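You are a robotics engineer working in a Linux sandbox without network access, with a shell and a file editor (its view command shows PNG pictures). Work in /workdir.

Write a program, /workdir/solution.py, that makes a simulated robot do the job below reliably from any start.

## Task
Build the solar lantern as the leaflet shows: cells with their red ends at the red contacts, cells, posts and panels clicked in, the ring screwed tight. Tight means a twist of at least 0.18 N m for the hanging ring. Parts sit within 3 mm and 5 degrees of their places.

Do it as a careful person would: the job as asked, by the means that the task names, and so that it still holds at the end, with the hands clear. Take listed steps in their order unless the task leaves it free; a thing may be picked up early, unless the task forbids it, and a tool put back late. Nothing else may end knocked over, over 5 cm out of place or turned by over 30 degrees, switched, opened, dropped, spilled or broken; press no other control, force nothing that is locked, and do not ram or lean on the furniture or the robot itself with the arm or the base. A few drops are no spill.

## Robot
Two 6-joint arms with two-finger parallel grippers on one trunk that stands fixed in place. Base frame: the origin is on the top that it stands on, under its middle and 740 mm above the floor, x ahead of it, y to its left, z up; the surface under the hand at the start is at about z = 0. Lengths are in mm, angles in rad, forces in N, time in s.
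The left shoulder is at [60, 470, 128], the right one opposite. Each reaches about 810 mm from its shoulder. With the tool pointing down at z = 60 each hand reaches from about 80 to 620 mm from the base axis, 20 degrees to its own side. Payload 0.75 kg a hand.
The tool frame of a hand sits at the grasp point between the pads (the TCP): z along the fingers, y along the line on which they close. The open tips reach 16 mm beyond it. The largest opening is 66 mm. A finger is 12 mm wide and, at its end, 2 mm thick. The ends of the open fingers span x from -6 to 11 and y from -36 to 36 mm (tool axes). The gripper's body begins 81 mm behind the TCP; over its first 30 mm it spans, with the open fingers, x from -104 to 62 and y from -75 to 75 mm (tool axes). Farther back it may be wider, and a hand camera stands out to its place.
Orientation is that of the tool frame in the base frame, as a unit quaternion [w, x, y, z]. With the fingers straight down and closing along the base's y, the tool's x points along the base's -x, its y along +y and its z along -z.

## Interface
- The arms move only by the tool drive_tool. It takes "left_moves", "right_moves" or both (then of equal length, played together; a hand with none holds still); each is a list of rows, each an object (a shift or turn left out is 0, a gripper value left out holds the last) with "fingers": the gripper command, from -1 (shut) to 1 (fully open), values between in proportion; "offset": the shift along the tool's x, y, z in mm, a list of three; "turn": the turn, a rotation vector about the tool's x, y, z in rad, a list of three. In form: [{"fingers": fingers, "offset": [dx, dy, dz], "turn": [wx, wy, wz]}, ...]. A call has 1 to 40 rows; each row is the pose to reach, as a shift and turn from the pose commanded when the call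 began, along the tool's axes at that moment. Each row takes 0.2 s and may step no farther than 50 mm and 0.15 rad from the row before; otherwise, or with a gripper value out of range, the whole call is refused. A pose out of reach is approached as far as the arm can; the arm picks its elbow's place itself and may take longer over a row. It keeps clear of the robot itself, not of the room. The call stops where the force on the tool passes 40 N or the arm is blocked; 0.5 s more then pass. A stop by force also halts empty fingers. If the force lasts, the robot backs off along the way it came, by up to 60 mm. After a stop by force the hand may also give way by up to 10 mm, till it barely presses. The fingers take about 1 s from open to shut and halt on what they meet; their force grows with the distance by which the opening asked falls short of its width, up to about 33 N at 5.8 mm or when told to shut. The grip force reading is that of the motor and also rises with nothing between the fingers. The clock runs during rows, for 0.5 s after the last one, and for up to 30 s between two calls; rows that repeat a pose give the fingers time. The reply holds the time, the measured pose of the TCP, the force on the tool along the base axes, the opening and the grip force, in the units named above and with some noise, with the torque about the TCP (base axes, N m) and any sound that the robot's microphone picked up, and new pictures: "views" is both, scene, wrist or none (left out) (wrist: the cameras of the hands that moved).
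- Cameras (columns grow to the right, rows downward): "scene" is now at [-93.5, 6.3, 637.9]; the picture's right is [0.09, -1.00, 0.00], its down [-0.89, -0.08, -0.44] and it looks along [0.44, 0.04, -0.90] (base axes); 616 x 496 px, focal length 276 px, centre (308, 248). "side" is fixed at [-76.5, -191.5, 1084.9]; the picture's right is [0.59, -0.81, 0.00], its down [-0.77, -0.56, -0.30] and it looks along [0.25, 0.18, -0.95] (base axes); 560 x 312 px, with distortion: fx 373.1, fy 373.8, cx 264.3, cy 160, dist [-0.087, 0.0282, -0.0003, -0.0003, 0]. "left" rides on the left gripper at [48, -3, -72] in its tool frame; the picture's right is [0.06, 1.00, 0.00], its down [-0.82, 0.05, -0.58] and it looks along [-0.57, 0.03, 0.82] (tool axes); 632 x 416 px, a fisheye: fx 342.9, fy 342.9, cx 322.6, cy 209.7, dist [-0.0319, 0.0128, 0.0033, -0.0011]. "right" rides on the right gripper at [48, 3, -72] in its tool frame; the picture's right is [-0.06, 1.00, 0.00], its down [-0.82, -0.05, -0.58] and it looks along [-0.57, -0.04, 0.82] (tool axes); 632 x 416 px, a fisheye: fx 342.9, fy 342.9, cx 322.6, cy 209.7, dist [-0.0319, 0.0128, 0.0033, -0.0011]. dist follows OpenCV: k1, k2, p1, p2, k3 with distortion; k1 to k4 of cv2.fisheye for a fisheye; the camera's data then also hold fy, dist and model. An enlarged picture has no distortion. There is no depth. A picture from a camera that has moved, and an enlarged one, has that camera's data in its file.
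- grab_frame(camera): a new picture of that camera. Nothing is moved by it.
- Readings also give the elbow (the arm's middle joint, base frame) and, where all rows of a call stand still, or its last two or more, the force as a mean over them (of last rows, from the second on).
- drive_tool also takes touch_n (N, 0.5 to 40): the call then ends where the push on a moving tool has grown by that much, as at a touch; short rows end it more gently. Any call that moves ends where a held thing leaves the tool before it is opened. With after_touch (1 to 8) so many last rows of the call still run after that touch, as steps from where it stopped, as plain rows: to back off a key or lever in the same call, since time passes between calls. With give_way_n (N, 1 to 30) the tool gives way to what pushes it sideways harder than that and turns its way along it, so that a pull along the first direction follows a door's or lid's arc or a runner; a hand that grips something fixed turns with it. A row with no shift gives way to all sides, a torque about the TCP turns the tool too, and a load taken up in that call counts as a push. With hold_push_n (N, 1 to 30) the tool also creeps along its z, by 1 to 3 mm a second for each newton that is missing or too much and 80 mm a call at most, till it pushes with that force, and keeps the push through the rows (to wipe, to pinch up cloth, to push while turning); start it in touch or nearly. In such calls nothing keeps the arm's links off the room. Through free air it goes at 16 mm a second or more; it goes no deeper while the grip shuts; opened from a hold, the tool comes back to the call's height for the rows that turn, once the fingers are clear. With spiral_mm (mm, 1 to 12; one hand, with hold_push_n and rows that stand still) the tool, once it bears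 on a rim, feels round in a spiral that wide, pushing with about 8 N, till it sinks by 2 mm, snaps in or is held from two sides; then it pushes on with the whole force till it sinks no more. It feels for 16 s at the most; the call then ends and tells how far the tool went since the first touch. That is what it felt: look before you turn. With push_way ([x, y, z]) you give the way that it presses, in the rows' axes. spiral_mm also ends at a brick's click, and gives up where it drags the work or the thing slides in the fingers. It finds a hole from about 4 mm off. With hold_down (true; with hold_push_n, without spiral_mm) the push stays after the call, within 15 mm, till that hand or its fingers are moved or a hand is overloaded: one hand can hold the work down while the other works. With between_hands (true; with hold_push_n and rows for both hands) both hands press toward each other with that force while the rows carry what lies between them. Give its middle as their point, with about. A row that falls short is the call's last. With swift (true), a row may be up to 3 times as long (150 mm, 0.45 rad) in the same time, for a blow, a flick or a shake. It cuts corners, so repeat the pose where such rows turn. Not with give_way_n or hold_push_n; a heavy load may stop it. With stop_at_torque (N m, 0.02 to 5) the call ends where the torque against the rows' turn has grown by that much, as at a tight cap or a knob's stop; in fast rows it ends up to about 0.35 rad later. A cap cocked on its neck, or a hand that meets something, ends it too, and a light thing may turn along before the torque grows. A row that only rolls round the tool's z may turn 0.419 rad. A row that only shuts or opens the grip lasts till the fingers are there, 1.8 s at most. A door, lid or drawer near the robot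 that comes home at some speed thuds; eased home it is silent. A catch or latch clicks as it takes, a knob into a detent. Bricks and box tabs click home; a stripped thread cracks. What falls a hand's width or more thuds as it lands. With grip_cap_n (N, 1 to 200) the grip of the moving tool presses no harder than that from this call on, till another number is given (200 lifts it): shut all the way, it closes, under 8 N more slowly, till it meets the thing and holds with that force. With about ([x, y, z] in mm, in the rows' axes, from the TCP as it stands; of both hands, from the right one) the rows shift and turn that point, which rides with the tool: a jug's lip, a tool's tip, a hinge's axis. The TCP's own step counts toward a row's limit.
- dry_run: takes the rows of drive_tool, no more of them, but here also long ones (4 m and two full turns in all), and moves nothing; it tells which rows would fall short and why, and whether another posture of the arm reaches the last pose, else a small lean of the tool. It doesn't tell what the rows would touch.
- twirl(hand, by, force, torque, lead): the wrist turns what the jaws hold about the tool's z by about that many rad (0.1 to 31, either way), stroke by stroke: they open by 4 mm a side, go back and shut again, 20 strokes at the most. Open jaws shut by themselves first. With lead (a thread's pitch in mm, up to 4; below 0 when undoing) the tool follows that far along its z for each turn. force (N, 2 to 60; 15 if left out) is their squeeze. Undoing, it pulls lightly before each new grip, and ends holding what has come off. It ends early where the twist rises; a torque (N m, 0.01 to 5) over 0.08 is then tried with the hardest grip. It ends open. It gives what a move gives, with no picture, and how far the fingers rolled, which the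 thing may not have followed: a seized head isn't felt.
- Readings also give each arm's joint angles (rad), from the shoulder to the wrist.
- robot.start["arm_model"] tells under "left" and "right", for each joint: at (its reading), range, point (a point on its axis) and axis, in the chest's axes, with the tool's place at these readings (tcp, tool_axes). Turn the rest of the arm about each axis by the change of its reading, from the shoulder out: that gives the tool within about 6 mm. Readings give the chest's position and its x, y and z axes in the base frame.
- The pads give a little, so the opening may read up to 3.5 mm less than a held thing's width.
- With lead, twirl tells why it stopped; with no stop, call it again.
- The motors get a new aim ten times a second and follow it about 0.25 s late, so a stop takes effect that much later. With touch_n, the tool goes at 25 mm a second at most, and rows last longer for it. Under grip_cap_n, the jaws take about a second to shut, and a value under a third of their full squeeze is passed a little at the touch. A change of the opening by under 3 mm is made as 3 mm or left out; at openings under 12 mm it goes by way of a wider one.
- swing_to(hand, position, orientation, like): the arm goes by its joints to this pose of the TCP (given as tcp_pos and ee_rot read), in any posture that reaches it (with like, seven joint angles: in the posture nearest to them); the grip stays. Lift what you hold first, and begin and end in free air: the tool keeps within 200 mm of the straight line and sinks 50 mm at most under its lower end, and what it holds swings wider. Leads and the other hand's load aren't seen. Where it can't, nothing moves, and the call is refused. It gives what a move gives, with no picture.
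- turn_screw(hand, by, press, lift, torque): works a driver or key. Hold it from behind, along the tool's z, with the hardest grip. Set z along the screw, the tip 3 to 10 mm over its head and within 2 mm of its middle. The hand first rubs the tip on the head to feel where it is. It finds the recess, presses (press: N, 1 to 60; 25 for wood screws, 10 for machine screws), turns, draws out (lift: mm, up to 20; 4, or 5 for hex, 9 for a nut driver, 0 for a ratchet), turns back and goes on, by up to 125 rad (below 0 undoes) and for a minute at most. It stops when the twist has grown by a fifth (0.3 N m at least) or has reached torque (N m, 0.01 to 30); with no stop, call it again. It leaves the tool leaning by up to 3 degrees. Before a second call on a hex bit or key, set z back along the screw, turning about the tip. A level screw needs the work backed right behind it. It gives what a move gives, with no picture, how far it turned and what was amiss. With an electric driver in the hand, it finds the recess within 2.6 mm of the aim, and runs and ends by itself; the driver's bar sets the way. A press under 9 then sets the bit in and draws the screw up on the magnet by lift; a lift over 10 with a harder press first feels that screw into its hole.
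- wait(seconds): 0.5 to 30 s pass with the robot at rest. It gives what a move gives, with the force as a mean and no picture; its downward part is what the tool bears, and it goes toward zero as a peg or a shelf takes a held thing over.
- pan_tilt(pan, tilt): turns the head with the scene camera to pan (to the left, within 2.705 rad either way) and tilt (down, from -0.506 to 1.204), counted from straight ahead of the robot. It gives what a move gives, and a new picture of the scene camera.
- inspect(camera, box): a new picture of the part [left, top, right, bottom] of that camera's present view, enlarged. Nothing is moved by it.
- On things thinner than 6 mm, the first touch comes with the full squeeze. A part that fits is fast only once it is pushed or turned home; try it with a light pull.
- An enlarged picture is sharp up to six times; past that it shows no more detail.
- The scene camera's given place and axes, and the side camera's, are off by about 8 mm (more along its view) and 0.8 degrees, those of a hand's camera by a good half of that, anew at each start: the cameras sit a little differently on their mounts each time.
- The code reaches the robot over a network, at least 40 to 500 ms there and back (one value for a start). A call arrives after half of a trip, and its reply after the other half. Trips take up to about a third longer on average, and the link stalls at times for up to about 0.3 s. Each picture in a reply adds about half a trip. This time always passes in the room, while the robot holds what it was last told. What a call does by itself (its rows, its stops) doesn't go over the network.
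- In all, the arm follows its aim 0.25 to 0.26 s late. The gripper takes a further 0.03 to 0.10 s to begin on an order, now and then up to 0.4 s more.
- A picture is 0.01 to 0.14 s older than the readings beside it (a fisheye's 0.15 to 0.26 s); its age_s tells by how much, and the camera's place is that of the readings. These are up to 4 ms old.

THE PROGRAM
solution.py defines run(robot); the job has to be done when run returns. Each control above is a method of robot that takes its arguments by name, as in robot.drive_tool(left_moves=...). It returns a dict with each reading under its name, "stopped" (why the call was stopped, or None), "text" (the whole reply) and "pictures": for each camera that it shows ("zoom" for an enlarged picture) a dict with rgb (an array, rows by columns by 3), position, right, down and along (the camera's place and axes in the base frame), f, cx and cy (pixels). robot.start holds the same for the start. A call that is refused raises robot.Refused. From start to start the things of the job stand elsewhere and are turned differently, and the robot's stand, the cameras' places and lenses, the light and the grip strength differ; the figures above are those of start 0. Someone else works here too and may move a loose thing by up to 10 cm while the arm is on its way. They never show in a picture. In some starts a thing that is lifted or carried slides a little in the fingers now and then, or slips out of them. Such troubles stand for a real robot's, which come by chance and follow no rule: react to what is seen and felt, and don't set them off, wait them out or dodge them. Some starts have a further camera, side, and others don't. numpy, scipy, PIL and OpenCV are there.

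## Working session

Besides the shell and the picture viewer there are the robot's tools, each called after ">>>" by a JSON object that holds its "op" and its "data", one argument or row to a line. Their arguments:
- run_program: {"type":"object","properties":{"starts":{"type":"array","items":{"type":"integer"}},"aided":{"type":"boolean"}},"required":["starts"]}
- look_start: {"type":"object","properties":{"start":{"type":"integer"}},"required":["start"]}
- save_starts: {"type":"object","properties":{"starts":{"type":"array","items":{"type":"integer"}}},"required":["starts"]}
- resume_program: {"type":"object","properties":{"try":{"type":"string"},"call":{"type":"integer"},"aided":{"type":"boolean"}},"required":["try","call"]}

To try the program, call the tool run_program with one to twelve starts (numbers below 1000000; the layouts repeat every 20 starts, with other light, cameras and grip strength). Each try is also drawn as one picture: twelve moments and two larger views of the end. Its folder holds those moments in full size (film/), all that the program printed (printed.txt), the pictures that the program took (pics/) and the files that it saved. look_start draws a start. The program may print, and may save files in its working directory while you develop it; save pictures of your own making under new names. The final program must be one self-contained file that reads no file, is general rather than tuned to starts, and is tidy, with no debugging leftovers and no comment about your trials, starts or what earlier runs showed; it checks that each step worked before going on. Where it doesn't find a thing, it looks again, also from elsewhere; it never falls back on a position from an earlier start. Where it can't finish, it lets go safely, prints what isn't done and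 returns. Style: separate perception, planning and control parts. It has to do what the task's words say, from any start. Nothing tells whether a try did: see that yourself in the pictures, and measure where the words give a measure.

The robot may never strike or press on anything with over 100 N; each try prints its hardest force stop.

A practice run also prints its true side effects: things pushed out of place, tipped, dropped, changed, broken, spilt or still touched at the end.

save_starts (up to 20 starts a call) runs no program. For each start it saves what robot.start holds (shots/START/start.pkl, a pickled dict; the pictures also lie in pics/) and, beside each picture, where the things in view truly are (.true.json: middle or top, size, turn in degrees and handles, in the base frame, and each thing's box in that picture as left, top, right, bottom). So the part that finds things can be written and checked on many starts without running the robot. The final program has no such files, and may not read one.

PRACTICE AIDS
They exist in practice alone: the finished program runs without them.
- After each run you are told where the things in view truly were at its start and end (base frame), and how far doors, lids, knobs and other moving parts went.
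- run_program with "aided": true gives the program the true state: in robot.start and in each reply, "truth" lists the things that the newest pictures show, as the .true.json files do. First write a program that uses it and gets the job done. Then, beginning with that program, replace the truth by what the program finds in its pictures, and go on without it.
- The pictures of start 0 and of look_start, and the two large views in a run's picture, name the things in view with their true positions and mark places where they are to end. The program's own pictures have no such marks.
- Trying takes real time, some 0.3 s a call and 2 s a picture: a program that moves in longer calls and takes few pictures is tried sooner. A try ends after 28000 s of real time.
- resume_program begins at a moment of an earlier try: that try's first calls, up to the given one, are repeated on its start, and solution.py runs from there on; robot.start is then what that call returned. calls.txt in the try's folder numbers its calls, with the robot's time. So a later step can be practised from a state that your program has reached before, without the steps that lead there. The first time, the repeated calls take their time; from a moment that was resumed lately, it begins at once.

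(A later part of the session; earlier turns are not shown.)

```bash
cd /workdir && cat src/e_kin.py
```

```text
# ---------------------------------------------------------------- planning: kinematics

JOINTS = [0, 1, 3, 4, 5, 6]
ELBOW_LIMIT = -548.0    # a wall stands to the right of the work top


class Chain:
    """An arm's six joints as its motors reckon them."""

    def __init__(self, model, chest):
        self.zero = np.array(model["at"])[JOINTS]
        self.limits = np.array(model["range"])[JOINTS]
        self.points = np.array(model["point"])[JOINTS] + chest
        self.axes = unit(np.array(model["axis"])[JOINTS])
        self.tip = Pose(np.add(model["tcp"], chest), from_axes(*model["tool_axes"]))
        self.handedness = np.sign(self.axes[5] @ self.tip.R[:, 2])     # of the last joint, about the tool's z

    def walk(self, q):
        """The joints' axes and points, and the tool's pose."""
        R, shift = np.eye(3), np.zeros(3)
        axes, points = np.empty((6, 3)), np.empty((6, 3))
        for i, angle in enumerate(q - self.zero):
            axes[i], points[i] = R @ self.axes[i], R @ self.points[i] + shift
            R = R @ rot(self.axes[i] * angle)
            shift = points[i] - R @ self.points[i]
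        return axes, points, Pose(shift, R) @ self.tip

    def pose(self, q):
        return self.walk(q)[2]

    def jacobian(self, q, point):
        """How a point that rides with the tool shifts and turns with each joint."""
        axes, points, _ = self.walk(q)
        return np.vstack([np.cross(axes, point - points).T, axes.T])

    def sharpened(self, q, tcp):
        """The joints' coarse readings, changed by as little as makes them agree with the tool's finer one."""
        return q + np.linalg.pinv(self.jacobian(q, np.array(tcp))[:3]) @ (tcp - self.pose(q).p)

    def weight(self, q):
        """The torques, in N m, that the arm's own weight puts on its joints."""
        axes, points, tool = self.walk(q)
        torques = np.zeros(6)
        for newtons, place, carriers in ((6.5, points[2], 2), (2.0, points[4], 3), (7.0, tool([-8, 0, -125]), 6)):
            torques[:carriers] -= newtons * np.cross(axes, place - points)[:carriers, 2] / 1000
        return torques

    def seed(self, pose):
        """Joints that reach toward the pose with the elbow up."""
        foot = self.points[0]
        azimuth = [np.arctan2(p[1] - foot[1], p[0] - foot[0]) for p in (pose([0, 0, -200]), self.points[4])]
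        waist = self.zero[0] + self.axes[0, 2] * wrap(azimuth[0] - azimuth[1], 2 * np.pi)
        q = np.array([waist, 0, 1.6, 0, 1.5, 0])
        axes, _, tool = self.walk(q)
        between = tool.R.T @ pose.R
        q[5] = np.arctan2(between[1, 0] - between[0, 1], between[0, 0] + between[1, 1]) * (axes[5] @ tool.R[:, 2])
        return q

    def solve(self, pose, near=None):
        """The joints for a pose, next to near if that is given; None if there are none."""
        q = self.seed(pose) if near is None else np.array(near, float)
        for _ in range(25):
            axes, points, tool = self.walk(q)
            miss = np.r_[(pose.p - tool.p) / 300, rotvec(pose.R @ tool.R.T)]
            if np.abs(miss).max() < 1e-6:
                return q if near is not None else np.r_[q[:5], wrap(q[5], 2 * np.pi)]
            J = np.vstack([np.cross(axes, tool.p - points).T / 300, axes.T])
            step = np.linalg.solve(J.T @ J + 1e-6 * np.eye(6), J.T @ miss)
            q += step * min(1.0, 0.5 / np.abs(step).max())
        return None


class Hand:
    """Where one gripper truly is: its chain, with the joints' offsets that were found by sight."""

    def __init__(self, side, start):
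        self.side = side
        self.chain = Chain(start["arm_model"][side], np.array(start["chest position"]))
        self.offsets = np.zeros(6)
        self.q, self.width, self.load = self.chain.zero, WIDEST, None
        self.tool = Body(palm_shape())
        self.mount = self.chain.tip.inv() @ camera_pose(start["pictures"][side])
        self.camera = Body(lens_shape(), self.mount, self.tool)
        self.fingers = [Body(finger_shape(s), parent=self.tool) for s in SIDES]
        self.pinch = Body(local=PINCH, parent=self.tool)
        self.bodies = [self.tool, self.camera] + self.fingers
        self.failures = []      # poses in which it has lately failed to take something
        self.update(self.q, WIDEST)

    @property
    def foot(self):
        return self.chain.points[0] * [1, 1, 0]

    @property
    def grip(self):
        """The tool's pose in the frame of the part that it holds."""
        return (self.pinch.local @ self.load.local).inv()

    def update(self, q, width):
        self.q, self.width = q, width
        self.tool.local = self.pose_at(q)
        for s, finger in zip(SIDES, self.fingers):
            finger.local = Pose([0, s * width / 2, 0])

    def hold(self, part, grip):
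        self.load, self.pinch.local = part, PINCH
        part.parent, part.local = self.pinch, PINCH.inv() @ grip.inv()

    def drop(self):
        """The load has gone; till it is seen again it is taken to lie below."""
        part, pose = self.load, self.load.pose
        self.load, part.parent, part.local = None, None, flat(*pose.p[:2], part.kind.rest, pose.yaw)

    def pose_at(self, q):
        return self.chain.pose(q + self.offsets)

    def joints_for(self, pose, near=None):
        """The motor angles that put the tool at this pose, or None."""
        true = self.chain.solve(pose, None if near is None else near + self.offsets)
        return None if true is None else true - self.offsets

    def leeway(self, q):
        """How far, in rad, a posture is from the joints' limits, a straight elbow or wrist, the wall and the mast."""
        if q is None:
            return -1.0
        points, limits = self.chain.walk(q + self.offsets)[1], self.chain.limits
        forearm = np.linspace(points[2], points[4], 5)
        mast = np.linalg.norm(np.cross(forearm - MAST.p, MAST.R[:, 2]), axis=1).min()
        spare = min(points[2][1] - ELBOW_LIMIT, mast - 110)
        return min(*(q - limits[:, 0]), *(limits[:, 1] - q), (q[2] - 0.4) / 3, q[4] - 0.3, spare / 300)

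    def reaches(self, pose):
        """Whether the tool can get to a nearby pose."""
        return self.leeway(self.joints_for(pose, self.q)) > -0.04

    def pieces(self, pose, width=None, loaded=True):
        """The shapes and poses of the gripper, and of its load, with the tool at this pose."""
        width = self.width if width is None else width
        pieces = [(self.tool.shape, pose), (self.camera.shape, pose @ self.camera.local)]
        pieces += [(finger.shape, pose @ Pose([0, s * width / 2, 0])) for s, finger in zip(SIDES, self.fingers)]
        if loaded and self.load:
            pieces.append((self.load.shape, pose @ self.grip.inv()))
        return pieces

    def imagined(self, pose, width, part=None, grip=None):
        """A copy of this hand at another pose, to plan with."""
        ghost = copy.copy(self)
        ghost.q, ghost.width = self.joints_for(pose), width
        ghost.pinch, ghost.load = Body(), part and Body(part.shape, grip.inv())
        return ghost

    def azimuth(self, point):
        """The direction, in degrees, from the shoulder to a point."""
        return np.degrees(np.arctan2(point[1] - self.foot[1], point[0] - self.foot[0]))


# ---------------------------------------------------------------- planning: room, routes and grips

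FOOT_RIM = 118.0
WORK_PLACE = np.array([205.0, 25.0, BASE.rest])
SLACK = 2.5     # how far the jaws open to let go
SIDESTEPS = [np.zeros(3)] + [rot_z(a) @ [r, 0, 0] for r in (25, 55, 110) for a in (180, 135, -135, 0, 90, -90, 45, -45)]


class Room:
    """Everything that a hand has to keep clear of."""

    def __init__(self, bodies):
        self.things = [(body.shape, body.pose.inv(), body.centre, body.pose(body.shape.skin)) for body in bodies]

    def clearance(self, pieces, enough=15.0):
        least = enough
        for shape, pose in pieces:
            corners, centre, into_piece = pose(shape.vertices), pose(shape.centre), pose.inv()
            low, high = corners.min(0) - enough, corners.max(0) + enough
            least = min(least, corners[:, 2].min())
            for other, into_other, middle, skin in self.things:
                if np.linalg.norm(middle - centre) < shape.radius + other.radius + enough:
                    near = skin[((skin > low) & (skin < high)).all(1)]
                    if len(near):
                        least = min(least, shape.clearance(into_piece(near)).min())
                    least = min(least, other.clearance(into_other(corners)).min())
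        return least


def stride(a, b):
    """The length of a step between two poses, with a turn counted at 200 mm a radian."""
    distance, angle = gap(a, b)
    return max(distance, 200 * np.radians(angle))


def straight(hand, q, goal):
    """Postures along a straight line from posture q to a pose; None if it leaves the arm's reach."""
    start, path = hand.pose_at(q), [q]
    for share in np.linspace(0, 1, int(stride(start, goal) / 8) + 2)[1:]:
        path.append(hand.joints_for(start.toward(goal, share), path[-1]))
        if path[-1] is None:
            return None
    return path


def plan_route(hand, room, goal):
    """Postures from the present one to the goal, with as wide a berth as can be had; None if there are none."""
    return next(filter(None, (route_over(hand, room, goal, margin) for margin in (12.0, 7.0, 4.0))), None)


def route_over(hand, room, goal, margin):
    """Up as far as need be, across, and down."""
    ends = [hand.q, hand.joints_for(goal)]
    if hand.leeway(ends[1]) < 0:
        return None
    poses = [hand.pose_at(q) for q in ends]

    def clear(path, wanted):
        return (all(hand.leeway(q) > min(0, hand.leeway(hand.q)) - 0.02 for q in path)
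                and all(room.clearance(hand.pieces(hand.pose_at(q))) >= wanted for q in path))

    def climb(q, pose, height):
        least = min(margin, room.clearance(hand.pieces(pose)) - 1.5)
        for aside in SIDESTEPS:
            above = pose.shifted(rot_z(hand.azimuth(pose.p)) @ aside).raised(max(0, height - pose.p[2]))
            if clear([hand.joints_for(above, q)], margin):
                path = straight(hand, q, above)
                if path and clear(path[1:-1], least):
                    return path
        return None

    lowest = min(pose.p[2] for pose in poses)
    for height in np.arange(lowest, max(lowest + 100, 360), 25):
        up = climb(ends[0], poses[0], height)
        down = up and climb(ends[1], poses[1], height)
        if down:
            count = int(np.abs(down[-1] - up[-1]) @ [30, 25, 20, 12, 12, 7]) + 3
            across = list(np.linspace(up[-1], down[-1], count))
            if clear(across, margin - 1):
                return up + across[1:-1] + down[::-1]
    return None


def ease(hand, room, stations, brush=0.0):
    """How well the hand fits at each (pose, opening) of a list: more is better, below 0 it doesn't.

    It may brush things by so many mm."""
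    q, leeway = None, 0.25
    for pose, _ in stations:
        q = hand.joints_for(pose, q)
        leeway = min(leeway, hand.leeway(q))
        if leeway < 0.02 - 0.008 * brush:
            return -1.0
    clearance = brush + min(room.clearance(hand.pieces(pose, width, loaded=False), 8.0) for pose, width in stations)
    return -1.0 if clearance < 0.2 else 1 + np.sqrt(clearance) + 4 * leeway - 0.15 * abs(q[3]) - 0.05 * abs(q[5])


def headroom(room, part):
    """How far a part has to rise to be clear of everything."""
    return next((h for h in range(0, 160, 10) if room.clearance([(part.shape, part.pose.raised(h))]) > 4), 0)


def way_out(hand, part):
    """The tool's poses that lift a part. One that lies under the rim of the arm's foot is tipped up and drawn out first."""
    tool, skin = hand.tool.pose, part.pose(part.shape.skin)
    reach = np.linalg.norm(skin[:, :2] - hand.foot[:2], axis=1)
    if reach.min() > FOOT_RIM or skin[:, 2].max() > 35:
        return [tool.raised(25)]
    along = unit(part.pose.R[:, 0] * [1, 1, 0])
    along *= np.sign(along @ (part.centre - hand.foot))
    heel = Pose(skin[reach.argmin()])
    turn = np.cross(along, [0, 0, 1]) * 8 / (along @ (tool(FINGERTIP) - heel.p))
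    tipped = (heel @ Pose(R=rot(turn)) @ heel.inv() @ tool).raised(2)
    drawn = tipped.shifted(along * (FOOT_RIM - reach.min() + 2))
    return [tipped, drawn, Pose(drawn.p, tool.R).raised(20)]


def backed(pose, distance):
    return pose @ Pose([0, 0, -distance])


def widest(hand, room, least):
    """How far the jaws can open where they are."""
    return next((w for w in np.arange(WIDEST, least, -6) if room.clearance(hand.pieces(hand.tool.pose, w)) > 5), least)


def taking(kind, tool):
    """The (pose, opening) pairs that a hand goes through to take a part."""
    wide = min(kind.width + 12, WIDEST)
    return [(tool, wide), (tool.raised(25), kind.width), (backed(tool, 20), wide), (backed(tool, 45), WIDEST)]


def putting(kind, tool, entry):
    loose = kind.width + SLACK
    return [(tool, loose), (backed(tool, 15), loose), (backed(tool, 40), loose), (tool.raised(entry + kind.hover), kind.width)]


def ranked(hand, room, options, brush=0.0):
    """Those of the (choice, stations) options that fit, as (ease, choice), the easiest first."""
    eased = [(ease(hand, room, stations, brush), choice) for choice, stations in options]
    return sorted([entry for entry in eased if entry[0] >= 0], key=lambda entry: -entry[0])


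def ways_to_put(hand, room, kind, grip, place, entry, brush=0.0):
    """The poses in which a part, so gripped, can be put in a place."""
    poses = [place @ Pose(R=R) for R in kind.alike]
    return ranked(hand, room, [(pose, putting(kind, pose @ grip, entry)) for pose in poses], brush)


@dataclass
class Grasp:
    hand: Hand
    grip: Pose      # the tool in the part's frame
    take: Pose      # the turn that relabels the part's frame before it is taken
    put: Pose       # where the part is to end


def ways_to_take(hand, room, part, grips):
    """For each of the grips that a hand can get on a part: (grip, ease, the turn that relabels the part's frame)."""
    def options(grip):
        tools = [(Pose(R=R), part.pose @ Pose(R=R) @ grip) for R in part.kind.alike]
        return [(turn, taking(part.kind, tool)) for turn, tool in tools if all(stride(tool, old) > 30 for old in hand.failures)]

    best = [(grip, ranked(hand, room, options(grip))) for grip in grips]
    return [(grip, *takes[0]) for grip, takes in best if takes]


def plan_grasp(hand, room, part, takes, place, entry):
    """The best of a hand's ways to take a part that also puts it in a place, or None."""
    kind, grasps = part.kind, []
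    for grip, taking_ease, turn in takes:
        for putting_ease, put in ways_to_put(hand, room, kind, grip, place, entry)[:1]:
            awkward = 0.02 * (180 - grip.lean) + 0.1 * np.linalg.norm(grip(FINGERTIP)[:2])
            grasps.append((taking_ease + putting_ease - awkward, Grasp(hand, grip, turn, put)))
    for _, grasp in sorted(grasps, key=lambda entry: -entry[0]):
        lift = max(25, headroom(room, part))
        laden = hand.imagined((part.pose @ grasp.take @ grasp.grip).raised(lift), kind.width, part, grasp.grip)
        if laden.q is not None and plan_route(laden, room, (grasp.put @ grasp.grip).raised(entry + kind.hover)):
            return grasp
    return None


def plan_fitting(hands, room, part, seat):
    """A grasp that takes a part to its seat, or None."""
    nearest = sorted(hands, key=lambda hand: np.linalg.norm(hand.foot - [seat.p, part.pose.p], axis=1).sum())
    kind = part.kind
    grips = kind.spare if part.toppled and kind in (COLUMN, POST) else kind.grips
    grasps = (plan_grasp(hand, room, part, ways_to_take(hand, room, part, grips), seat, kind.entry) for hand in nearest)
    return next(filter(None, grasps), None)


def plan_approach(hand, room, seat):
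    """The seat, turned so that the part in the hand can be brought to it with the most ease; None if it can't."""
    kind = hand.load.kind
    ways = [wound_back(hand, pose) if kind is RING else pose
            for _, pose in ways_to_put(hand, room, kind, hand.grip, seat, kind.entry, 2.0)]
    return next((pose for pose in ways if plan_route(hand, room, pose.raised(kind.entry + kind.hover) @ hand.grip)), None)


def relayings(hands, room, part, grips, rests, spots):
    """The grasps that set a part down on one of the spots, in one of its ways of resting."""
    takes = {hand: ways_to_take(hand, room, part, grips) for hand in hands}
    for spot, hand, rest, turn in itertools.product(spots, hands, rests, (0, 35, -35, 90)):
        grasp = plan_grasp(hand, room, part, takes[hand], flat(*spot, 0, hand.azimuth(spot) + turn) @ rest, 0)
        if grasp:
            yield grasp


def plan_detour(hands, room, part, seat, spots):
    """A grasp that stands a part on one of the spots, from where a new grasp takes it to its seat.

    A spot is preferred from which that works even if the part is set down a little amiss."""
    kind, narrow = part.kind, None
    for grasp in relayings(hands, room, part, kind.grips + kind.spare, kind.upright, spots):
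        if plan_fitting(hands, room, Part(kind, grasp.put), seat):
            if all(plan_fitting(hands, room, Part(kind, grasp.put @ flat(4 * s, 4 * t, 0, 6 * s)), seat) for s in SIDES for t in SIDES):
                return grasp
            narrow = narrow or grasp
    return narrow


def plan_turn(hands, room, part, seat, spots):
    """A grasp that lays a toppled part down anew, so that it can be righted."""
    for grasp in relayings(hands, room, part, part.kind.sideways if part.toppled else [], part.kind.falls, spots[::3]):
        laid = Part(part.kind, grasp.put)
        if plan_fitting(hands, room, laid, seat) or plan_detour(hands, room, laid, seat, spots[::3]):
            return grasp
    return None


def plan_rest(hand, room, spots):
    """A place on one of the spots where the part in the hand can be set down, or None."""
    kind = hand.load.kind
    for rest, spot in itertools.product((kind.upright or [Pose()]) + kind.falls, spots):
        place = flat(*spot, 0, hand.azimuth(spot) if kind.falls else hand.load.pose.yaw) @ rest
        for _, pose in ways_to_put(hand, room, kind, hand.grip, place, 0, 2.0):
            if plan_route(hand, room, pose.raised(10) @ hand.grip):
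                return pose
    return None


def wound_back(hand, place):
    """A round part's place, turned so that the wrist has its whole range left to screw it in."""
    q = hand.joints_for(place @ hand.grip)
    q[5] = -hand.chain.handedness * (hand.chain.limits[5, 1] - 0.2)
    return flat(*place.p, (hand.pose_at(q) @ hand.grip.inv()).yaw)


def summit(bodies, point):
    """The highest point of the bodies that lies straight over or under a point, or beside it by 2 mm; None if there is none."""
    above = point * [1, 1, 0] + [0, 0, 300]
    depth = min(cast(bodies, above + [dx, 0, 0], np.array([[0, 0, -1.0]]))[0][0] for dx in (0, 2))
    return above - [0, 0, depth] if depth < 300 else None


def plan_push(hand, room, point, way=np.zeros(3)):
    """The tool's pose that sets the shut fingertips on a point from above, with room to go some way from there; or None."""
    for tilt in (0, 12, 24, 36):
        leans = [rot_z(a) @ rot_y(tilt) @ rot_z(-a) for a in range(0, 360, 45 if tilt else 360)]
        poses = [Pose(point, lean) @ grip(0, 0, hand.azimuth(point) + yaw) for lean in leans for yaw in range(0, 360, 45)]
        options = [(pose, [(pose.raised(6), 0), (pose.raised(20), 0), (pose.raised(6).shifted(way), 0)]) for pose in poses]
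        for _, pose in ranked(hand, room, options, -2.5)[:3]:
            if plan_route(hand, room, pose.raised(20)):
                return pose
    return None


def ways_to_drag(part, bodies):
    """The shifts along the work top that take a part past the bodies; first those that leave a hand the most room over it."""
    skin = part.pose(part.shape.skin[::3]) + [0, 0, 2]
    least = min(3.0, berth(skin, bodies).min() - 1)
    ways = [way for way in circle(60, 0, 16) if 70 < (part.centre + way)[0] < 310
            and all(berth(skin + share * way, bodies).min() > least for share in (0.3, 0.65, 1))]
    return sorted(ways, key=lambda way: -berth(part.centre + way + [[0, 0, 20], [0, 0, 90]], bodies).sum())


def tray_under(parts):
    """The tray that these parts wait on, taken to be a little wider than they stand."""
    corners = corners_of(parts)
    low, high = corners.min(0) - 20, corners.max(0) + 20
    return Body(Shape([block((low[0], high[0]), (low[1], high[1]), (0, TRAY_TOP), "slate")]))


def berth(points, bodies):
    """How far each point lies from the nearest of the bodies."""
    return np.min([body.shape.clearance(body.pose.inv()(points)) for body in bodies], axis=0)


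def bare_spots(part, bodies):
    """Places on the work top with room to set a part down, those near the robot first."""
    grid = np.array([[x, y, 4.0] for x in range(90, 300, 20) for y in range(-200, 201, 20)])
    reach = np.linalg.norm((corners_of([part]) - part.centre)[:, :2], axis=1).max()
    free = (berth(grid, bodies) > max(33, 0.8 * reach + 5)) & (np.linalg.norm(grid - MAST.p, axis=1) > 100)
    return [point[:2] for point in grid[free]]


def plan_stand(base, bodies):
    """Where the lantern had best stand: as near to where both hands work at ease as there is room."""
    footprint = base.shape.skin[base.shape.skin[:, 2] < 5]
    stand = base.pose
    for share in np.linspace(0, 1, 30)[1:]:
        further = base.pose.shifted((WORK_PLACE - base.pose.p) * [share, share, 0])
        if berth(further(footprint), bodies).min() < min(12, berth(stand(footprint), bodies).min()):
            break
        stand = further
    return stand


def gaze(hand, point, yaw, tilt, distance):
    """The tool's pose that shows a point in the camera's free half, just beyond the fingertips."""
    R = hand_down(yaw, tilt)
    return Pose(point - R @ (hand.camera.local.p * [1, 0, 1] + distance * unit([-0.38, 0, 1])), R)
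```

```bash
cd /workdir && cat src/f_arm.py src/g_bench.py
```

```text
# ---------------------------------------------------------------- control

STIFFNESS = np.array([43.0, 265.0, 227.0, 78.0, 37.0, 17.0])    # N m per rad
DRAG = np.array([4.5, 0.3, 0.3, 2.0, 1.3, 3.7]) / 1000          # rad of lag from friction without load
DROOP = np.array([0, 0, 0, 0, -0.002, 0])                       # rad by which a freed joint rests off its aim
SHOULDER = np.eye(6)[1]
NOTCH = 0.0008                                                  # half a step of a motor, in rad


class Setback(Exception):
    """Something did not go as planned."""


class Link:
    """Calls the robot, and keeps the hands' models abreast of its readings."""

    def __init__(self, robot):
        self.robot = robot
        self.hands = [Hand(side, robot.start) for side in ("left", "right")]
        self.snaps = self.pops = 0      # how often a click fit has been heard to take, and to let go
        self.reply = robot.start

    @property
    def clicks(self):
        return self.snaps - self.pops

    def call(self, name, **arguments):
        try:
            reply = getattr(self.robot, name)(**arguments)
        except self.robot.Refused as refusal:
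            raise Setback(f"{name} was refused: {refusal}") from refusal
        sounds = " ".join(line for line in reply["text"].splitlines() if line.startswith("heard"))
        self.snaps, self.pops = self.snaps + sounds.count("snap"), self.pops + sounds.count("pop")
        if "left_tcp_pos" in reply:
            self.reply = reply
            for hand in self.hands:
                angles = np.array(reply[f"{hand.side}_joint angles"])[JOINTS]
                hand.update(hand.chain.sharpened(angles, reply[f"{hand.side}_tcp_pos"]), reply[f"{hand.side}_grip_width"])
        return reply


class Arm:
    """Drives one soft arm, aiming each joint ahead of its goal by what weight and friction cost it."""

    def __init__(self, link, hand):
        self.link, self.hand, self.chain = link, hand, hand.chain
        self.way = np.ones(6)
        self.bias, self.droop = np.zeros((2, 6)), DROOP
        self.aim = hand.q - self.chain.weight(hand.q) / STIFFNESS
        self.in_step = False

    def lag(self, q, way):
        sag = self.chain.weight(q) / STIFFNESS
        return sag - way * (DRAG + 0.56 * np.abs(sag)) + np.where(way > 0, *self.bias)

    def neutral(self, step=0.0):
        """The aim that bears just the arm's weight, where it is or a step further on."""
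        q = self.hand.q + step
        return q - self.chain.weight(q) / STIFFNESS - self.droop

    def learn(self, miss, gain):
        """Correct the lag, for the way each joint went last, by how far it has come to rest beyond its goal."""
        self.bias = np.clip(self.bias + gain * np.clip(miss, -0.008, 0.008) * [self.way > 0, self.way < 0], -0.02, 0.02)

    def driven(self, step, joints, push=0.0):
        """The aim for a step or a push, in which only these joints are driven through their friction."""
        moving = np.isin(range(6), joints) & (np.abs(step + push) > NOTCH / 2)
        self.way = np.where(moving, np.sign(step + push), self.way)
        q = self.hand.q + step
        return np.where(moving, q - self.lag(q, self.way), self.neutral(step)) + push

    def synchronise(self):
        """After a stop the commanded pose is uncertain; in free air, command it outright."""
        if not self.in_step:
            aim = self.neutral()
            pose = self.chain.pose(aim)
            *xyz, w = Rotation.from_matrix(pose.R).as_quat().tolist()
            like = np.insert(aim, 2, 0.0).tolist()
            with contextlib.suppress(Setback):
                self.link.call("swing_to", hand=self.hand.side, position=pose.p.tolist(), orientation=[w, *xyz], like=like)
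                self.aim, self.in_step = aim, True

    def send(self, aims):
        """Play a list of joint aims, one a row."""
        while aims:
            origin, rows = self.chain.pose(self.aim), []
            for aim in aims[:40]:
                twist = origin.twist_to(self.chain.pose(aim))
                if np.linalg.norm(twist[3:]) > 2.9:
                    break
                rows.append({"offset": twist[:3].tolist(), "turn": twist[3:].tolist()})
            reply = self.link.call("drive_tool", **{f"{self.hand.side}_moves": rows})
            self.aim, aims = aims[len(rows) - 1], aims[len(rows):]
            stopped, load = reply["stopped"] or ("at the end of its reach" * ("out of reach" in reply["text"])), self.hand.load
            if stopped:
                self.aim, self.in_step = self.hand.q, False
            if load and ("left the tool" in stopped or self.hand.width < max(load.kind.width - 5.5, 0.5)):
                self.hand.drop()
                raise Setback(f"the {load.kind.name} slipped out of the fingers")
            if stopped:
                raise Setback(f"the arm was {stopped}")

    def spaced(self, aims, pace):
        """Fill in aims so that no step is longer than pace."""
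        filled = [self.aim]
        for aim in aims:
            count = int(stride(self.chain.pose(filled[-1]), self.chain.pose(aim)) / pace) + 1
            filled += list(np.linspace(filled[-1], aim, count + 1)[1:])
        return filled[1:]

    def follow(self, path, pace, free=True):
        """Go along a list of postures, easing in and out. In free air the misses teach the lag."""
        poses = [self.chain.pose(q) for q in path]
        lengths = np.cumsum([0] + [stride(a, b) + 1e-6 for a, b in zip(poses, poses[1:])])
        marks, step = [0.0], 0.0
        while marks[-1] < lengths[-1]:
            step = min(pace, 2 * step + 4, 0.45 * (lengths[-1] - marks[-1]) + 0.8)
            marks.append(marks[-1] + step)
        postures = np.array([np.interp(marks[1:], lengths, angles) for angles in np.transpose(path)]).T
        sent, driven, aims = self.hand.q, np.zeros(6, bool), [self.neutral()]
        for q in postures:
            moving = (np.abs(q - sent) > NOTCH) | (driven & ((q - sent) * self.way > 0))
            self.way = np.where(moving, np.sign(q - sent), self.way)
            sent, driven = np.where(moving, q, sent), driven | moving
            aims.append(np.where(moving, q - self.lag(q, self.way), aims[-1]))
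        self.send(self.spaced(aims[1:], 29.0) + aims[-1:])
        if free:
            self.learn((self.hand.q - sent) * driven, 0.35)

    def slide(self, goal, pace=10.0, free=True, via=()):
        """Move the tool straight to a pose, by way of others if those are named."""
        self.synchronise()
        path = [self.hand.q]
        for pose in [*via, goal]:
            leg = straight(self.hand, path[-1], pose)
            if leg is None or self.hand.leeway(leg[-1]) < -0.05:
                raise Setback("a pose is out of reach")
            path += leg[1:]
        self.follow(path, pace, free)

    def drag(self, way):
        """Move the tool some way along what it touches, bearing lightly on it."""
        start = self.hand.tool.pose.raised(-2.5)
        self.slide(start.shifted(way), 6.0, free=False, via=[start])
        self.relax()

    def travel(self, room, goal):
        self.synchronise()
        route = plan_route(self.hand, room, goal)
        if route is None:
            raise Setback("there is no free route")
        self.go(route)

    def go(self, route):
        self.synchronise()
        self.follow(route, 20.0 if self.hand.load else 26.0)

    def attempt(self, route):
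        """Try a route with an empty hand. Returns whether it got to the end."""
        with contextlib.suppress(Setback):
            self.go(route)
            return True
        return False

    def settle(self, goal, point, tolerance=1.3):
        """Bring the tool to a pose, judged at a point that is given in its frame."""
        for _ in range(3):
            if np.linalg.norm(self.hand.tool.pose(point) - goal(point)) < tolerance and gap(self.hand.tool.pose, goal)[1] < 0.7:
                break
            self.slide(goal)

    def motion(self, point):
        """How a point, given in the tool's frame, shifts and turns with each joint."""
        return self.chain.jacobian(self.hand.q + self.hand.offsets, self.hand.tool.pose(point))

    def hover(self, goal, point, height):
        """Go to where a dip by the shoulder takes the tool to a pose, and a point that rides with it so far down."""
        q = self.hand.joints_for(goal, self.hand.q)
        if q is None:
            raise Setback("a pose is out of reach")
        self.settle(self.hand.pose_at(q + SHOULDER * height / self.motion(point)[2, 1]), point)

    def dip(self, goal, point, height):
        """Lower a point by the shoulder, to some height over its goal, and steer it there with the wrist.

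        While the shoulder moves, the wrist's joints are shaken free of their friction and settle close to their aims."""
        pose, J, step = self.hand.tool.pose, self.motion(point), np.zeros(6)
        miss = np.r_[goal(point) - pose(point), rotvec(goal.R @ pose.R.T)[2]]
        step[[1, 3, 4, 5]] = np.linalg.solve(J[[0, 1, 2, 5]][:, [1, 3, 4, 5]], miss)
        step += SHOULDER * height / J[2, 1]
        wanted, aim = self.hand.q + step, self.driven(step, [1, 5])
        self.send(self.spaced([aim], 8.0) + [aim])
        if height > 0:
            self.droop = self.droop + [0, 0, 0, 0.5, 0.5, 0] * np.clip(self.hand.q - wanted, -0.008, 0.008)

    def stir(self, point, radius):
        """Circle a point with the wrist, while the push on it stays as it is."""
        steps = np.linalg.solve(self.motion(point)[:2, 3:5], circle(radius, 0, 6)[:, :2].T).T
        self.send([self.aim + np.r_[0, 0, 0, step, 0] for step in steps for _ in range(2)] + [self.aim] * 2)

    def press(self, force, point, sideways=(0, 0)):
        """Push down at a point, given in the tool's frame, and keep pushing. Only the shoulder goes along.

        Returns the force as it reads."""
        aim = self.driven(np.zeros(6), [1], np.r_[sideways, -force] @ self.motion(point)[:3] / 1000 / STIFFNESS)
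        self.send(self.spaced([aim], 3.0) + [aim] * 2)
        return np.linalg.norm(self.link.reply[f"{self.hand.side}_force"])

    def relax(self):
        """Take the force off the tool without moving it."""
        self.send(self.spaced([self.neutral()], 6.0))

    def roll_left(self):
        """How much farther the tool can turn about its own axis."""
        return self.chain.limits[5, 1] - 0.2 - self.chain.handedness * self.hand.q[5]

    def roll(self, angle, pause=0):
        """Turn the tool about its own axis. Returns the twist on it, read after a pause of so many rows."""
        aim = self.aim + np.eye(6)[5] * angle * self.chain.handedness
        self.send(self.spaced([aim], 50.0) + [aim] * pause)
        return -self.hand.tool.pose.R[:, 2] @ self.link.reply[f"{self.hand.side}_torque"]

    def jaws(self, width):
        command = float(np.clip(2 * width / WIDEST - 1, -1, 1))
        self.link.call("drive_tool", **{f"{self.hand.side}_moves": [{"fingers": command}]})
        return self.hand.width


# ---------------------------------------------------------------- the bench: what stands where

HEAD_POSES = [(0, 1.15), (0.15, 1.05), (-0.15, 1.2)]
# Camera's side (from the direction of reach), tilt and distance of the looks that calibrate an arm.
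CALIBRATION_LOOKS = [(180, 0, 300), (140, 25, 280), (90, 15, 250), (50, -20, 260), (-20, -45, 240), (-70, -15, 250),
                     (-110, 20, 250), (-170, 30, 250)]
SCENE_PLAY = spread(0.7, 1, 0.02, 0.03)     # how far the scene camera may disagree with a hand's
SURE = 0.45     # the share of an outline that a picture has to bear out


def in_grip(kind, slide=1.5, yaw=1.5):
    """How far a part may lie between the fingers from where it is believed to lie."""
    return np.r_[slide, 0.4, slide, np.radians([1.0, 1.8 * slide * kind.swing, yaw])]


class Bench:
    """The robot's knowledge of the work top, and the looks that keep it true."""

    def __init__(self, robot):
        self.link = Link(robot)
        self.hands = self.link.hands
        self.arms = {hand: Arm(self.link, hand) for hand in self.hands}
        self.eyes = {hand: Camera(self.link, hand.side, hand.camera) for hand in self.hands}
        self.fixtures = [Body(foot_shape(), Pose(hand.foot)) for hand in self.hands] + [Body(mast_shape())]
        self.scene = self.calibration = self.base = None
        self.parts, self.trays, self.ready = [], [], False
        self.snags = []     # where the fingers have met something unseen
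        self.lost = {}      # for a kind of part, where one was last believed to be

    def everything(self):
        return self.fixtures + self.parts + [body for hand in self.hands for body in hand.bodies]

    def lantern(self, kinds=None):
        return [part for part in self.parts if self.base in part.chain() and (kinds is None or part.kind in kinds)]

    def loose(self, kind=None):
        return [part for part in self.parts if part.parent is None and part is not self.base and kind in (None, part.kind)]

    def seated(self, kind, seat):
        """The part that sits in a seat, or None."""
        return next((part for part in self.lantern([kind]) if np.linalg.norm((part.local.p - seat.p)[:2]) < 1), None)

    def on_lantern(self, part):
        return (np.abs(self.base.pose.inv()(part.centre)[:2]) < BASE.shape.vertices[:, :2].max(0)).all()

    def missing(self):
        """The kinds of the parts that are yet to be found."""
        missing = [kind for kind, _ in STEPS]
        for part in self.parts:
            if part.kind in missing:
                missing.remove(part.kind)
        return missing

    def surroundings(self, part):
        """All that stands on the work top, but for one part and what it bears."""
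        return [body for body in self.fixtures + self.parts + self.snags if part not in body.chain()]

    def forget_failures(self):
        self.snags = []
        for hand in self.hands:
            hand.failures = []

    def spots(self, part):
        return bare_spots(part, self.surroundings(part) + self.trays)

    def room(self, hand):
        return Room([body for body in self.everything() if hand.tool not in body.chain()])

    def park(self, hand):
        place = hand.foot * [0, 0.9, 0] + [340, 0, 240]
        if np.linalg.norm(hand.tool.pose.p - place) > 40:
            self.arms[hand].travel(self.room(hand), Pose(place, hand_down(hand.azimuth(place) + 180)))

    def make_way(self, hand):
        for other in self.hands:
            if other is not hand:
                self.park(other)

    def look(self, hand, points=None, margin=12):
        """A picture by a hand's camera, once the arm has come to rest."""
        self.link.call("wait", seconds=0.5)
        return self.eyes[hand].view(points, margin)

    def tiles(self):
        """Enlarged pictures by the scene camera that cover the work top."""
        return [self.scene.view(np.vstack([oblong((-40, 340), (y - 170, y + 170), z) for z in (0, 100)]), 0)
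                for y in (-250, 0, 250)]

    def prepare(self, attempt):
        """Calibrate the cameras and the arms on the larger parts, and find the rest."""
        self.make_way(None)
        pan, tilt = HEAD_POSES[attempt % len(HEAD_POSES)]
        picture = self.link.call("pan_tilt", pan=pan, tilt=tilt)["pictures"]["scene"]
        self.scene = Camera(self.link, "scene", Body(local=camera_pose(picture)))
        self.calibration = Calibration(self.hands, self.scene.body)
        self.parts, self.fixtures = [], self.fixtures[:3]
        self.scene.balance([200, 0, 0], self.everything())
        self.parts = find_parts(self.tiles(), [BASE, DECK, ROOF], self.everything(), doubt=12)
        self.base = next((part for part in self.parts if part.kind is BASE), None)
        if not self.base:
            raise Setback("the base is not in sight")
        for part in self.parts:
            self.calibration.add(None, self.scene.view(corners_of([part])), part, self.everything())
        self.calibration.solve()
        leaflet = find_parts([self.scene.view()], [LEAFLET], self.everything(), doubt=4)
        if not leaflet and attempt < len(HEAD_POSES):
            raise Setback("the leaflet is not in sight")
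        self.fixtures += leaflet
        for hand in self.hands:
            self.calibrate(hand, attempt)
        tiles = self.tiles()
        for part in self.parts:
            if not self.still_there(tiles, part):
                raise Setback(f"the {part.kind.name} moved while the arms were calibrated")
        self.parts += find_parts(tiles, self.missing(), self.everything())
        sides = [[part for part in self.loose() if part.pose.p[1] * side > 0] for side in SIDES]
        self.trays = [tray_under(parts) for parts in sides if parts]
        self.ready = True

    def calibrate(self, hand, attempt):
        Fit({hand.camera: spread(4, 4, 0.3, 0.3)}, hand.bodies).acquire(self.look(hand), hand.fingers, 40, play=3)
        self.calibration.add_fingers(hand)
        sure = max(SURE, 0.64 - 0.04 * attempt)
        for look in np.roll(CALIBRATION_LOOKS, -attempt, axis=0):
            self.take_bearing(hand, self.base, sure, *look)
        for part in self.loose():
            if abs(part.pose.p[1] - hand.foot[1]) < 350:
                self.take_bearing(hand, part, sure, -150, -10, 220)
        self.park(hand)
        misses = [miss for s, miss in zip(self.calibration.sightings, self.calibration.solve()) if s.hand is hand]
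        if len(misses) < 5 or np.median(misses) > 3:
            raise Setback(f"the {hand.side} arm's sightings don't agree")

    def take_bearing(self, hand, landmark, sure, yaw, tilt, distance):
        """Add a hand's look at a landmark to the calibration, if the hand can get there."""
        point = landmark.pose([0, 0, 45])
        route = plan_route(hand, self.room(hand), gaze(hand, point, hand.azimuth(point) + yaw, tilt, distance))
        if not route or not self.arms[hand].attempt(route):
            return
        known = sum(s.hand is hand for s in self.calibration.sightings)
        if known == 0:
            self.eyes[hand].balance(point, self.everything())
        placed = landmark.local
        if known < 3:
            Fit({hand.tool: spread(25, 25, 4, 4)}, self.everything()).acquire(self.look(hand), [landmark], 110, tries=5)
            landmark.place(hand.pose_at(hand.q) @ hand.tool.pose.inv() @ landmark.pose)
            hand.update(hand.q, hand.width)
        view = self.look(hand, corners_of([landmark]), 20)
        fit = Fit({landmark: spread(4, 4, 0.7, 1)}, self.everything()).refine([(view, [landmark])], 4.0)
        seen = fit.support()[0] > sure
        if seen:
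            self.calibration.add(hand, view, landmark, self.everything())
        landmark.local = placed
        if seen and self.calibration.solve().max() > 6:
            self.calibration.sightings.pop()
            self.calibration.solve()

    def track(self, views, bodies, frame, near, far, reach, variants=()):
        """Fit a frame near where it is believed to be, or up to reach mm off if that suits the pictures clearly better.

        Returns how well the first picture bears it out."""
        searches = [(near, ())] + [(far, (view, bodies, reach * view.scale(bodies[0]), variants, 2)) for view in views]
        searches.append((near, (views[0], bodies, 6 * views[0].scale(bodies[0]), (), 2, 1.2)))
        best, share, found = -1.0, 0.0, frame.local
        for deviations, search in searches:
            fit = Fit({frame: deviations, self.scene.body: SCENE_PLAY}, self.everything())
            if search:
                fit.acquire(*search)
            fit.refine([(view, bodies) for view in views], 1.0 if search else 1.7 * near[:3].max())
            merit, support = sum(fit.merit(view) for view in views), fit.support(view=views[0])[0]
            if merit > best + 0.06 and not (search and fit.strain() > (8 if support > 0.9 > 2 * share else 3.5)):
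                best, share, found = merit, support, frame.local
            fit.restore(fit.priors)
            if share > 0.93:
                break
        frame.local = found
        return share

    def watch(self, hand, part, margin):
        """Pictures of a part by a hand's camera and by the scene camera."""
        return [self.look(hand, corners_of([part]), margin), self.scene.view(corners_of([part]), 15)]

    def locate(self, hand, part, lean=3):
        """Fit a part that the hand is about to take, and that may lean by some degrees. Returns how far off it was."""
        believed = part.local
        near, far = standing(part, 2.4, 0.4, 4), standing(part, 12, *((0.8, 12) if part.kind in PANES else (3 + lean, 12, lean)))
        if self.track(self.watch(hand, part, 35), [part], part, near, far, 20) < 0.55:
            part.local = believed
            if part in self.loose():
                self.lose(part)
            raise Setback(f"the {part.kind.name} is not where it was seen")
        return gap(believed, part.local)[0]

    def check_grip(self, hand):
        """Fit the part in a hand."""
        believed, kind = hand.pinch.local, hand.load.kind
        swings = [(hand.pinch, np.radians([0, 0, 0, 0, angle * kind.swing, 0])) for angle in (-14, -7, 7, 14)]
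        if self.track(self.watch(hand, hand.load, 30), [hand.load], hand.pinch, in_grip(kind), in_grip(kind, 5, 3), 10, swings) < 0.35:
            hand.pinch.local = believed
            raise Setback(f"the {kind.name} is not seen in the fingers")

    def check_pane(self, hand):
        """Fit the pane in a hand: first across its plane, then within it."""
        believed, pane = hand.pinch.local, hand.load
        view = self.look(hand, corners_of([pane]), 45)

        def across(play):
            return Fit({hand.pinch: in_grip(pane.kind) * [0.01, 1, 0.01, 1, 0.01, 1]}, self.everything()).refine([(view, [pane])], play)

        across(2.5)
        match_ends(view, pane, hand.pinch)
        if across(1.0).support()[0] < SURE and self.in_scene(pane) < 0.6:
            hand.pinch.local = believed
            raise Setback(f"the {pane.kind.name} is not seen in the fingers")

    def in_scene(self, part):
        """How well the scene camera bears out a part's place."""
        fit = Fit({self.scene.body: SCENE_PLAY}, self.everything()).refine([(self.scene.view(corners_of([part]), 15), [part])], 2.0)
        fit.restore(fit.priors)
        return fit.support()[0]

    def sight(self, hand, play, grip_too=False):
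        """Fit the lantern under the part that a hand holds, by that hand's camera and the scene camera.

        Returns by how much that changes the place of the part over the lantern."""
        marks, before = self.lantern(hand.load.kind.marks), self.base.pose.inv() @ hand.load.pose
        bodies = marks + [hand.load]
        points = corners_of(bodies)
        near = points[np.linalg.norm(points - hand.load.pose.p, axis=1) < 70]
        sights = [(self.look(hand, near, 25), bodies if grip_too else marks), (self.scene.view(points), bodies)]
        self.fit_lantern(sights, play, {hand.pinch: in_grip(hand.load.kind) / 2} if grip_too else {})
        return gap(before, self.base.pose.inv() @ hand.load.pose)[0]

    def fit_lantern(self, sights, play, free):
        """Fit the lantern, along with other free frames."""
        self.base.local, mount = flat(*self.base.pose.p[:2], BASE.rest, self.base.pose.yaw), self.scene.body.local
        frames = {self.base: spread(play, 0.5, 0.15, play / 2), self.scene.body: SCENE_PLAY, **free}
        fit = Fit(frames, self.everything())
        for reach in (play, play + 3):
            if fit.refine(sights, reach).support(self.lantern())[0] >= SURE:
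                self.scene.body.local = mount
                return
            fit.restore(fit.priors)
        raise Setback("the lantern is not where it was seen")

    def follow_lantern(self):
        """Fit the lantern by the scene camera, if it has crept by no more than a few millimetres."""
        bodies = self.lantern()
        with contextlib.suppress(Setback):
            self.fit_lantern([(self.scene.view(corners_of(bodies), 20), bodies)], 4.0, {})

    def find_lantern(self):
        """Fit the lantern by the scene camera, though it may have been shifted or turned."""
        bodies, believed = self.lantern(), self.base.local
        turned = yaw_variants(self.base, range(-40, 41, 10))
        for reach in (115, 230):
            view = self.scene.view(corners_of(bodies), 0.45 * reach)
            if self.track([view], bodies, self.base, spread(2.4, 0.5, 0.15, 2), spread(0.6 * reach, 0.5, 0.15, 25), reach, turned) >= SURE:
                return
            self.base.local = believed
        raise Setback("the lantern is not in sight")

    def still_there(self, tiles, part):
        placed = part.local
        there = confirm(facing(tiles, part), part, self.everything()) > 0.35 and gap(placed, part.local)[0] < 5
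        part.local = placed
        return there

    def lose(self, part):
        self.parts.remove(part)
        self.lost[part.kind] = part.centre * [1, 1, 0]

    def survey(self):
        """Find the loose parts that have gone astray."""
        views = self.tiles()
        for part in [part for part in self.loose() if not self.still_there(views, part)]:
            self.lose(part)
        views += [self.scene.view(self.lost[kind] + circle(110, 0)) for kind in set(self.missing()) & set(self.lost)]
        self.parts += find_parts(views, self.missing(), self.everything(), astray=True)

    def check_seat(self, kind, seat):
        """A part that is missing may have dropped into its seat, or nearly so."""
        if kind not in self.missing() or self.seated(kind, seat):
            return
        place = self.base.pose @ seat
        view = self.scene.view(place(kind.shape.vertices), 20)
        trials = [Part(kind, place @ flat(0, 0, 0, yaw)) for yaw in range(0, max(kind.period, 1), 10)]
        match, part = max(((confirm(view, part, self.everything(), 2), part) for part in trials), key=lambda entry: entry[0])
        if match > 0.55 and np.linalg.norm(part.pose.p - place.p) < 8:
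            self.parts.append(part)
            turn = (place.inv() @ part.pose).yaw
            if kind is RING or abs(wrap(turn, max(kind.period, 1))) < 3:
                part.parent, part.local = self.base, seat @ flat(0, 0, 0, turn * (kind is RING))

    def peer_at(self, hand, point):
        """Bring a hand's camera over a point. Returns whether it got there."""
        self.make_way(hand)
        self.arms[hand].jaws(WIDEST)
        poses = (gaze(hand, point, hand.azimuth(point) + yaw, tilt, 250) for yaw, tilt in ((180, 0), (180, 25), (90, 0), (-90, 0)))
        route = next(filter(None, (plan_route(hand, self.room(hand), pose) for pose in poses)), None)
        return bool(route) and self.arms[hand].attempt(route)

    def nearest_hand(self, point):
        return min(self.hands, key=lambda hand: np.linalg.norm(hand.foot - point))

    def examine(self, part):
        """Take a close look at how a stray part lies."""
        hand = self.nearest_hand(part.centre)
        if not self.peer_at(hand, part.centre):
            return
        self.locate(hand, part, 10)
        if part.toppled:
            view, middle = self.look(hand, corners_of([part]), 25), Pose(part.centre)
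            others = [body for body in self.everything() if body is not part]
            ways = [Part(part.kind, middle @ flat(0, 0, 0, yaw) @ middle.inv() @ part.pose) for yaw in (0, 180)]
            part.local = max(ways, key=lambda way: confirm(view, way, others, 2, 2)).local

    def search(self, kind):
        """Look over the work top with the hands' cameras till a loose part of this kind is found."""
        points = [np.array([x, y, 0]) for x in (80, 230) for y in (-330, -190, -60, 60, 190, 330)]
        last = self.lost.get(kind, points[0])
        for point in sorted(points + [last], key=lambda point: np.linalg.norm(point - last)):
            hand = self.nearest_hand(point)
            if self.peer_at(hand, point):
                self.parts += find_parts([self.look(hand)], self.missing(), self.everything(), astray=True)
            if self.loose(kind):
                return
        raise Setback(f"no {kind.name} is to be found")
```

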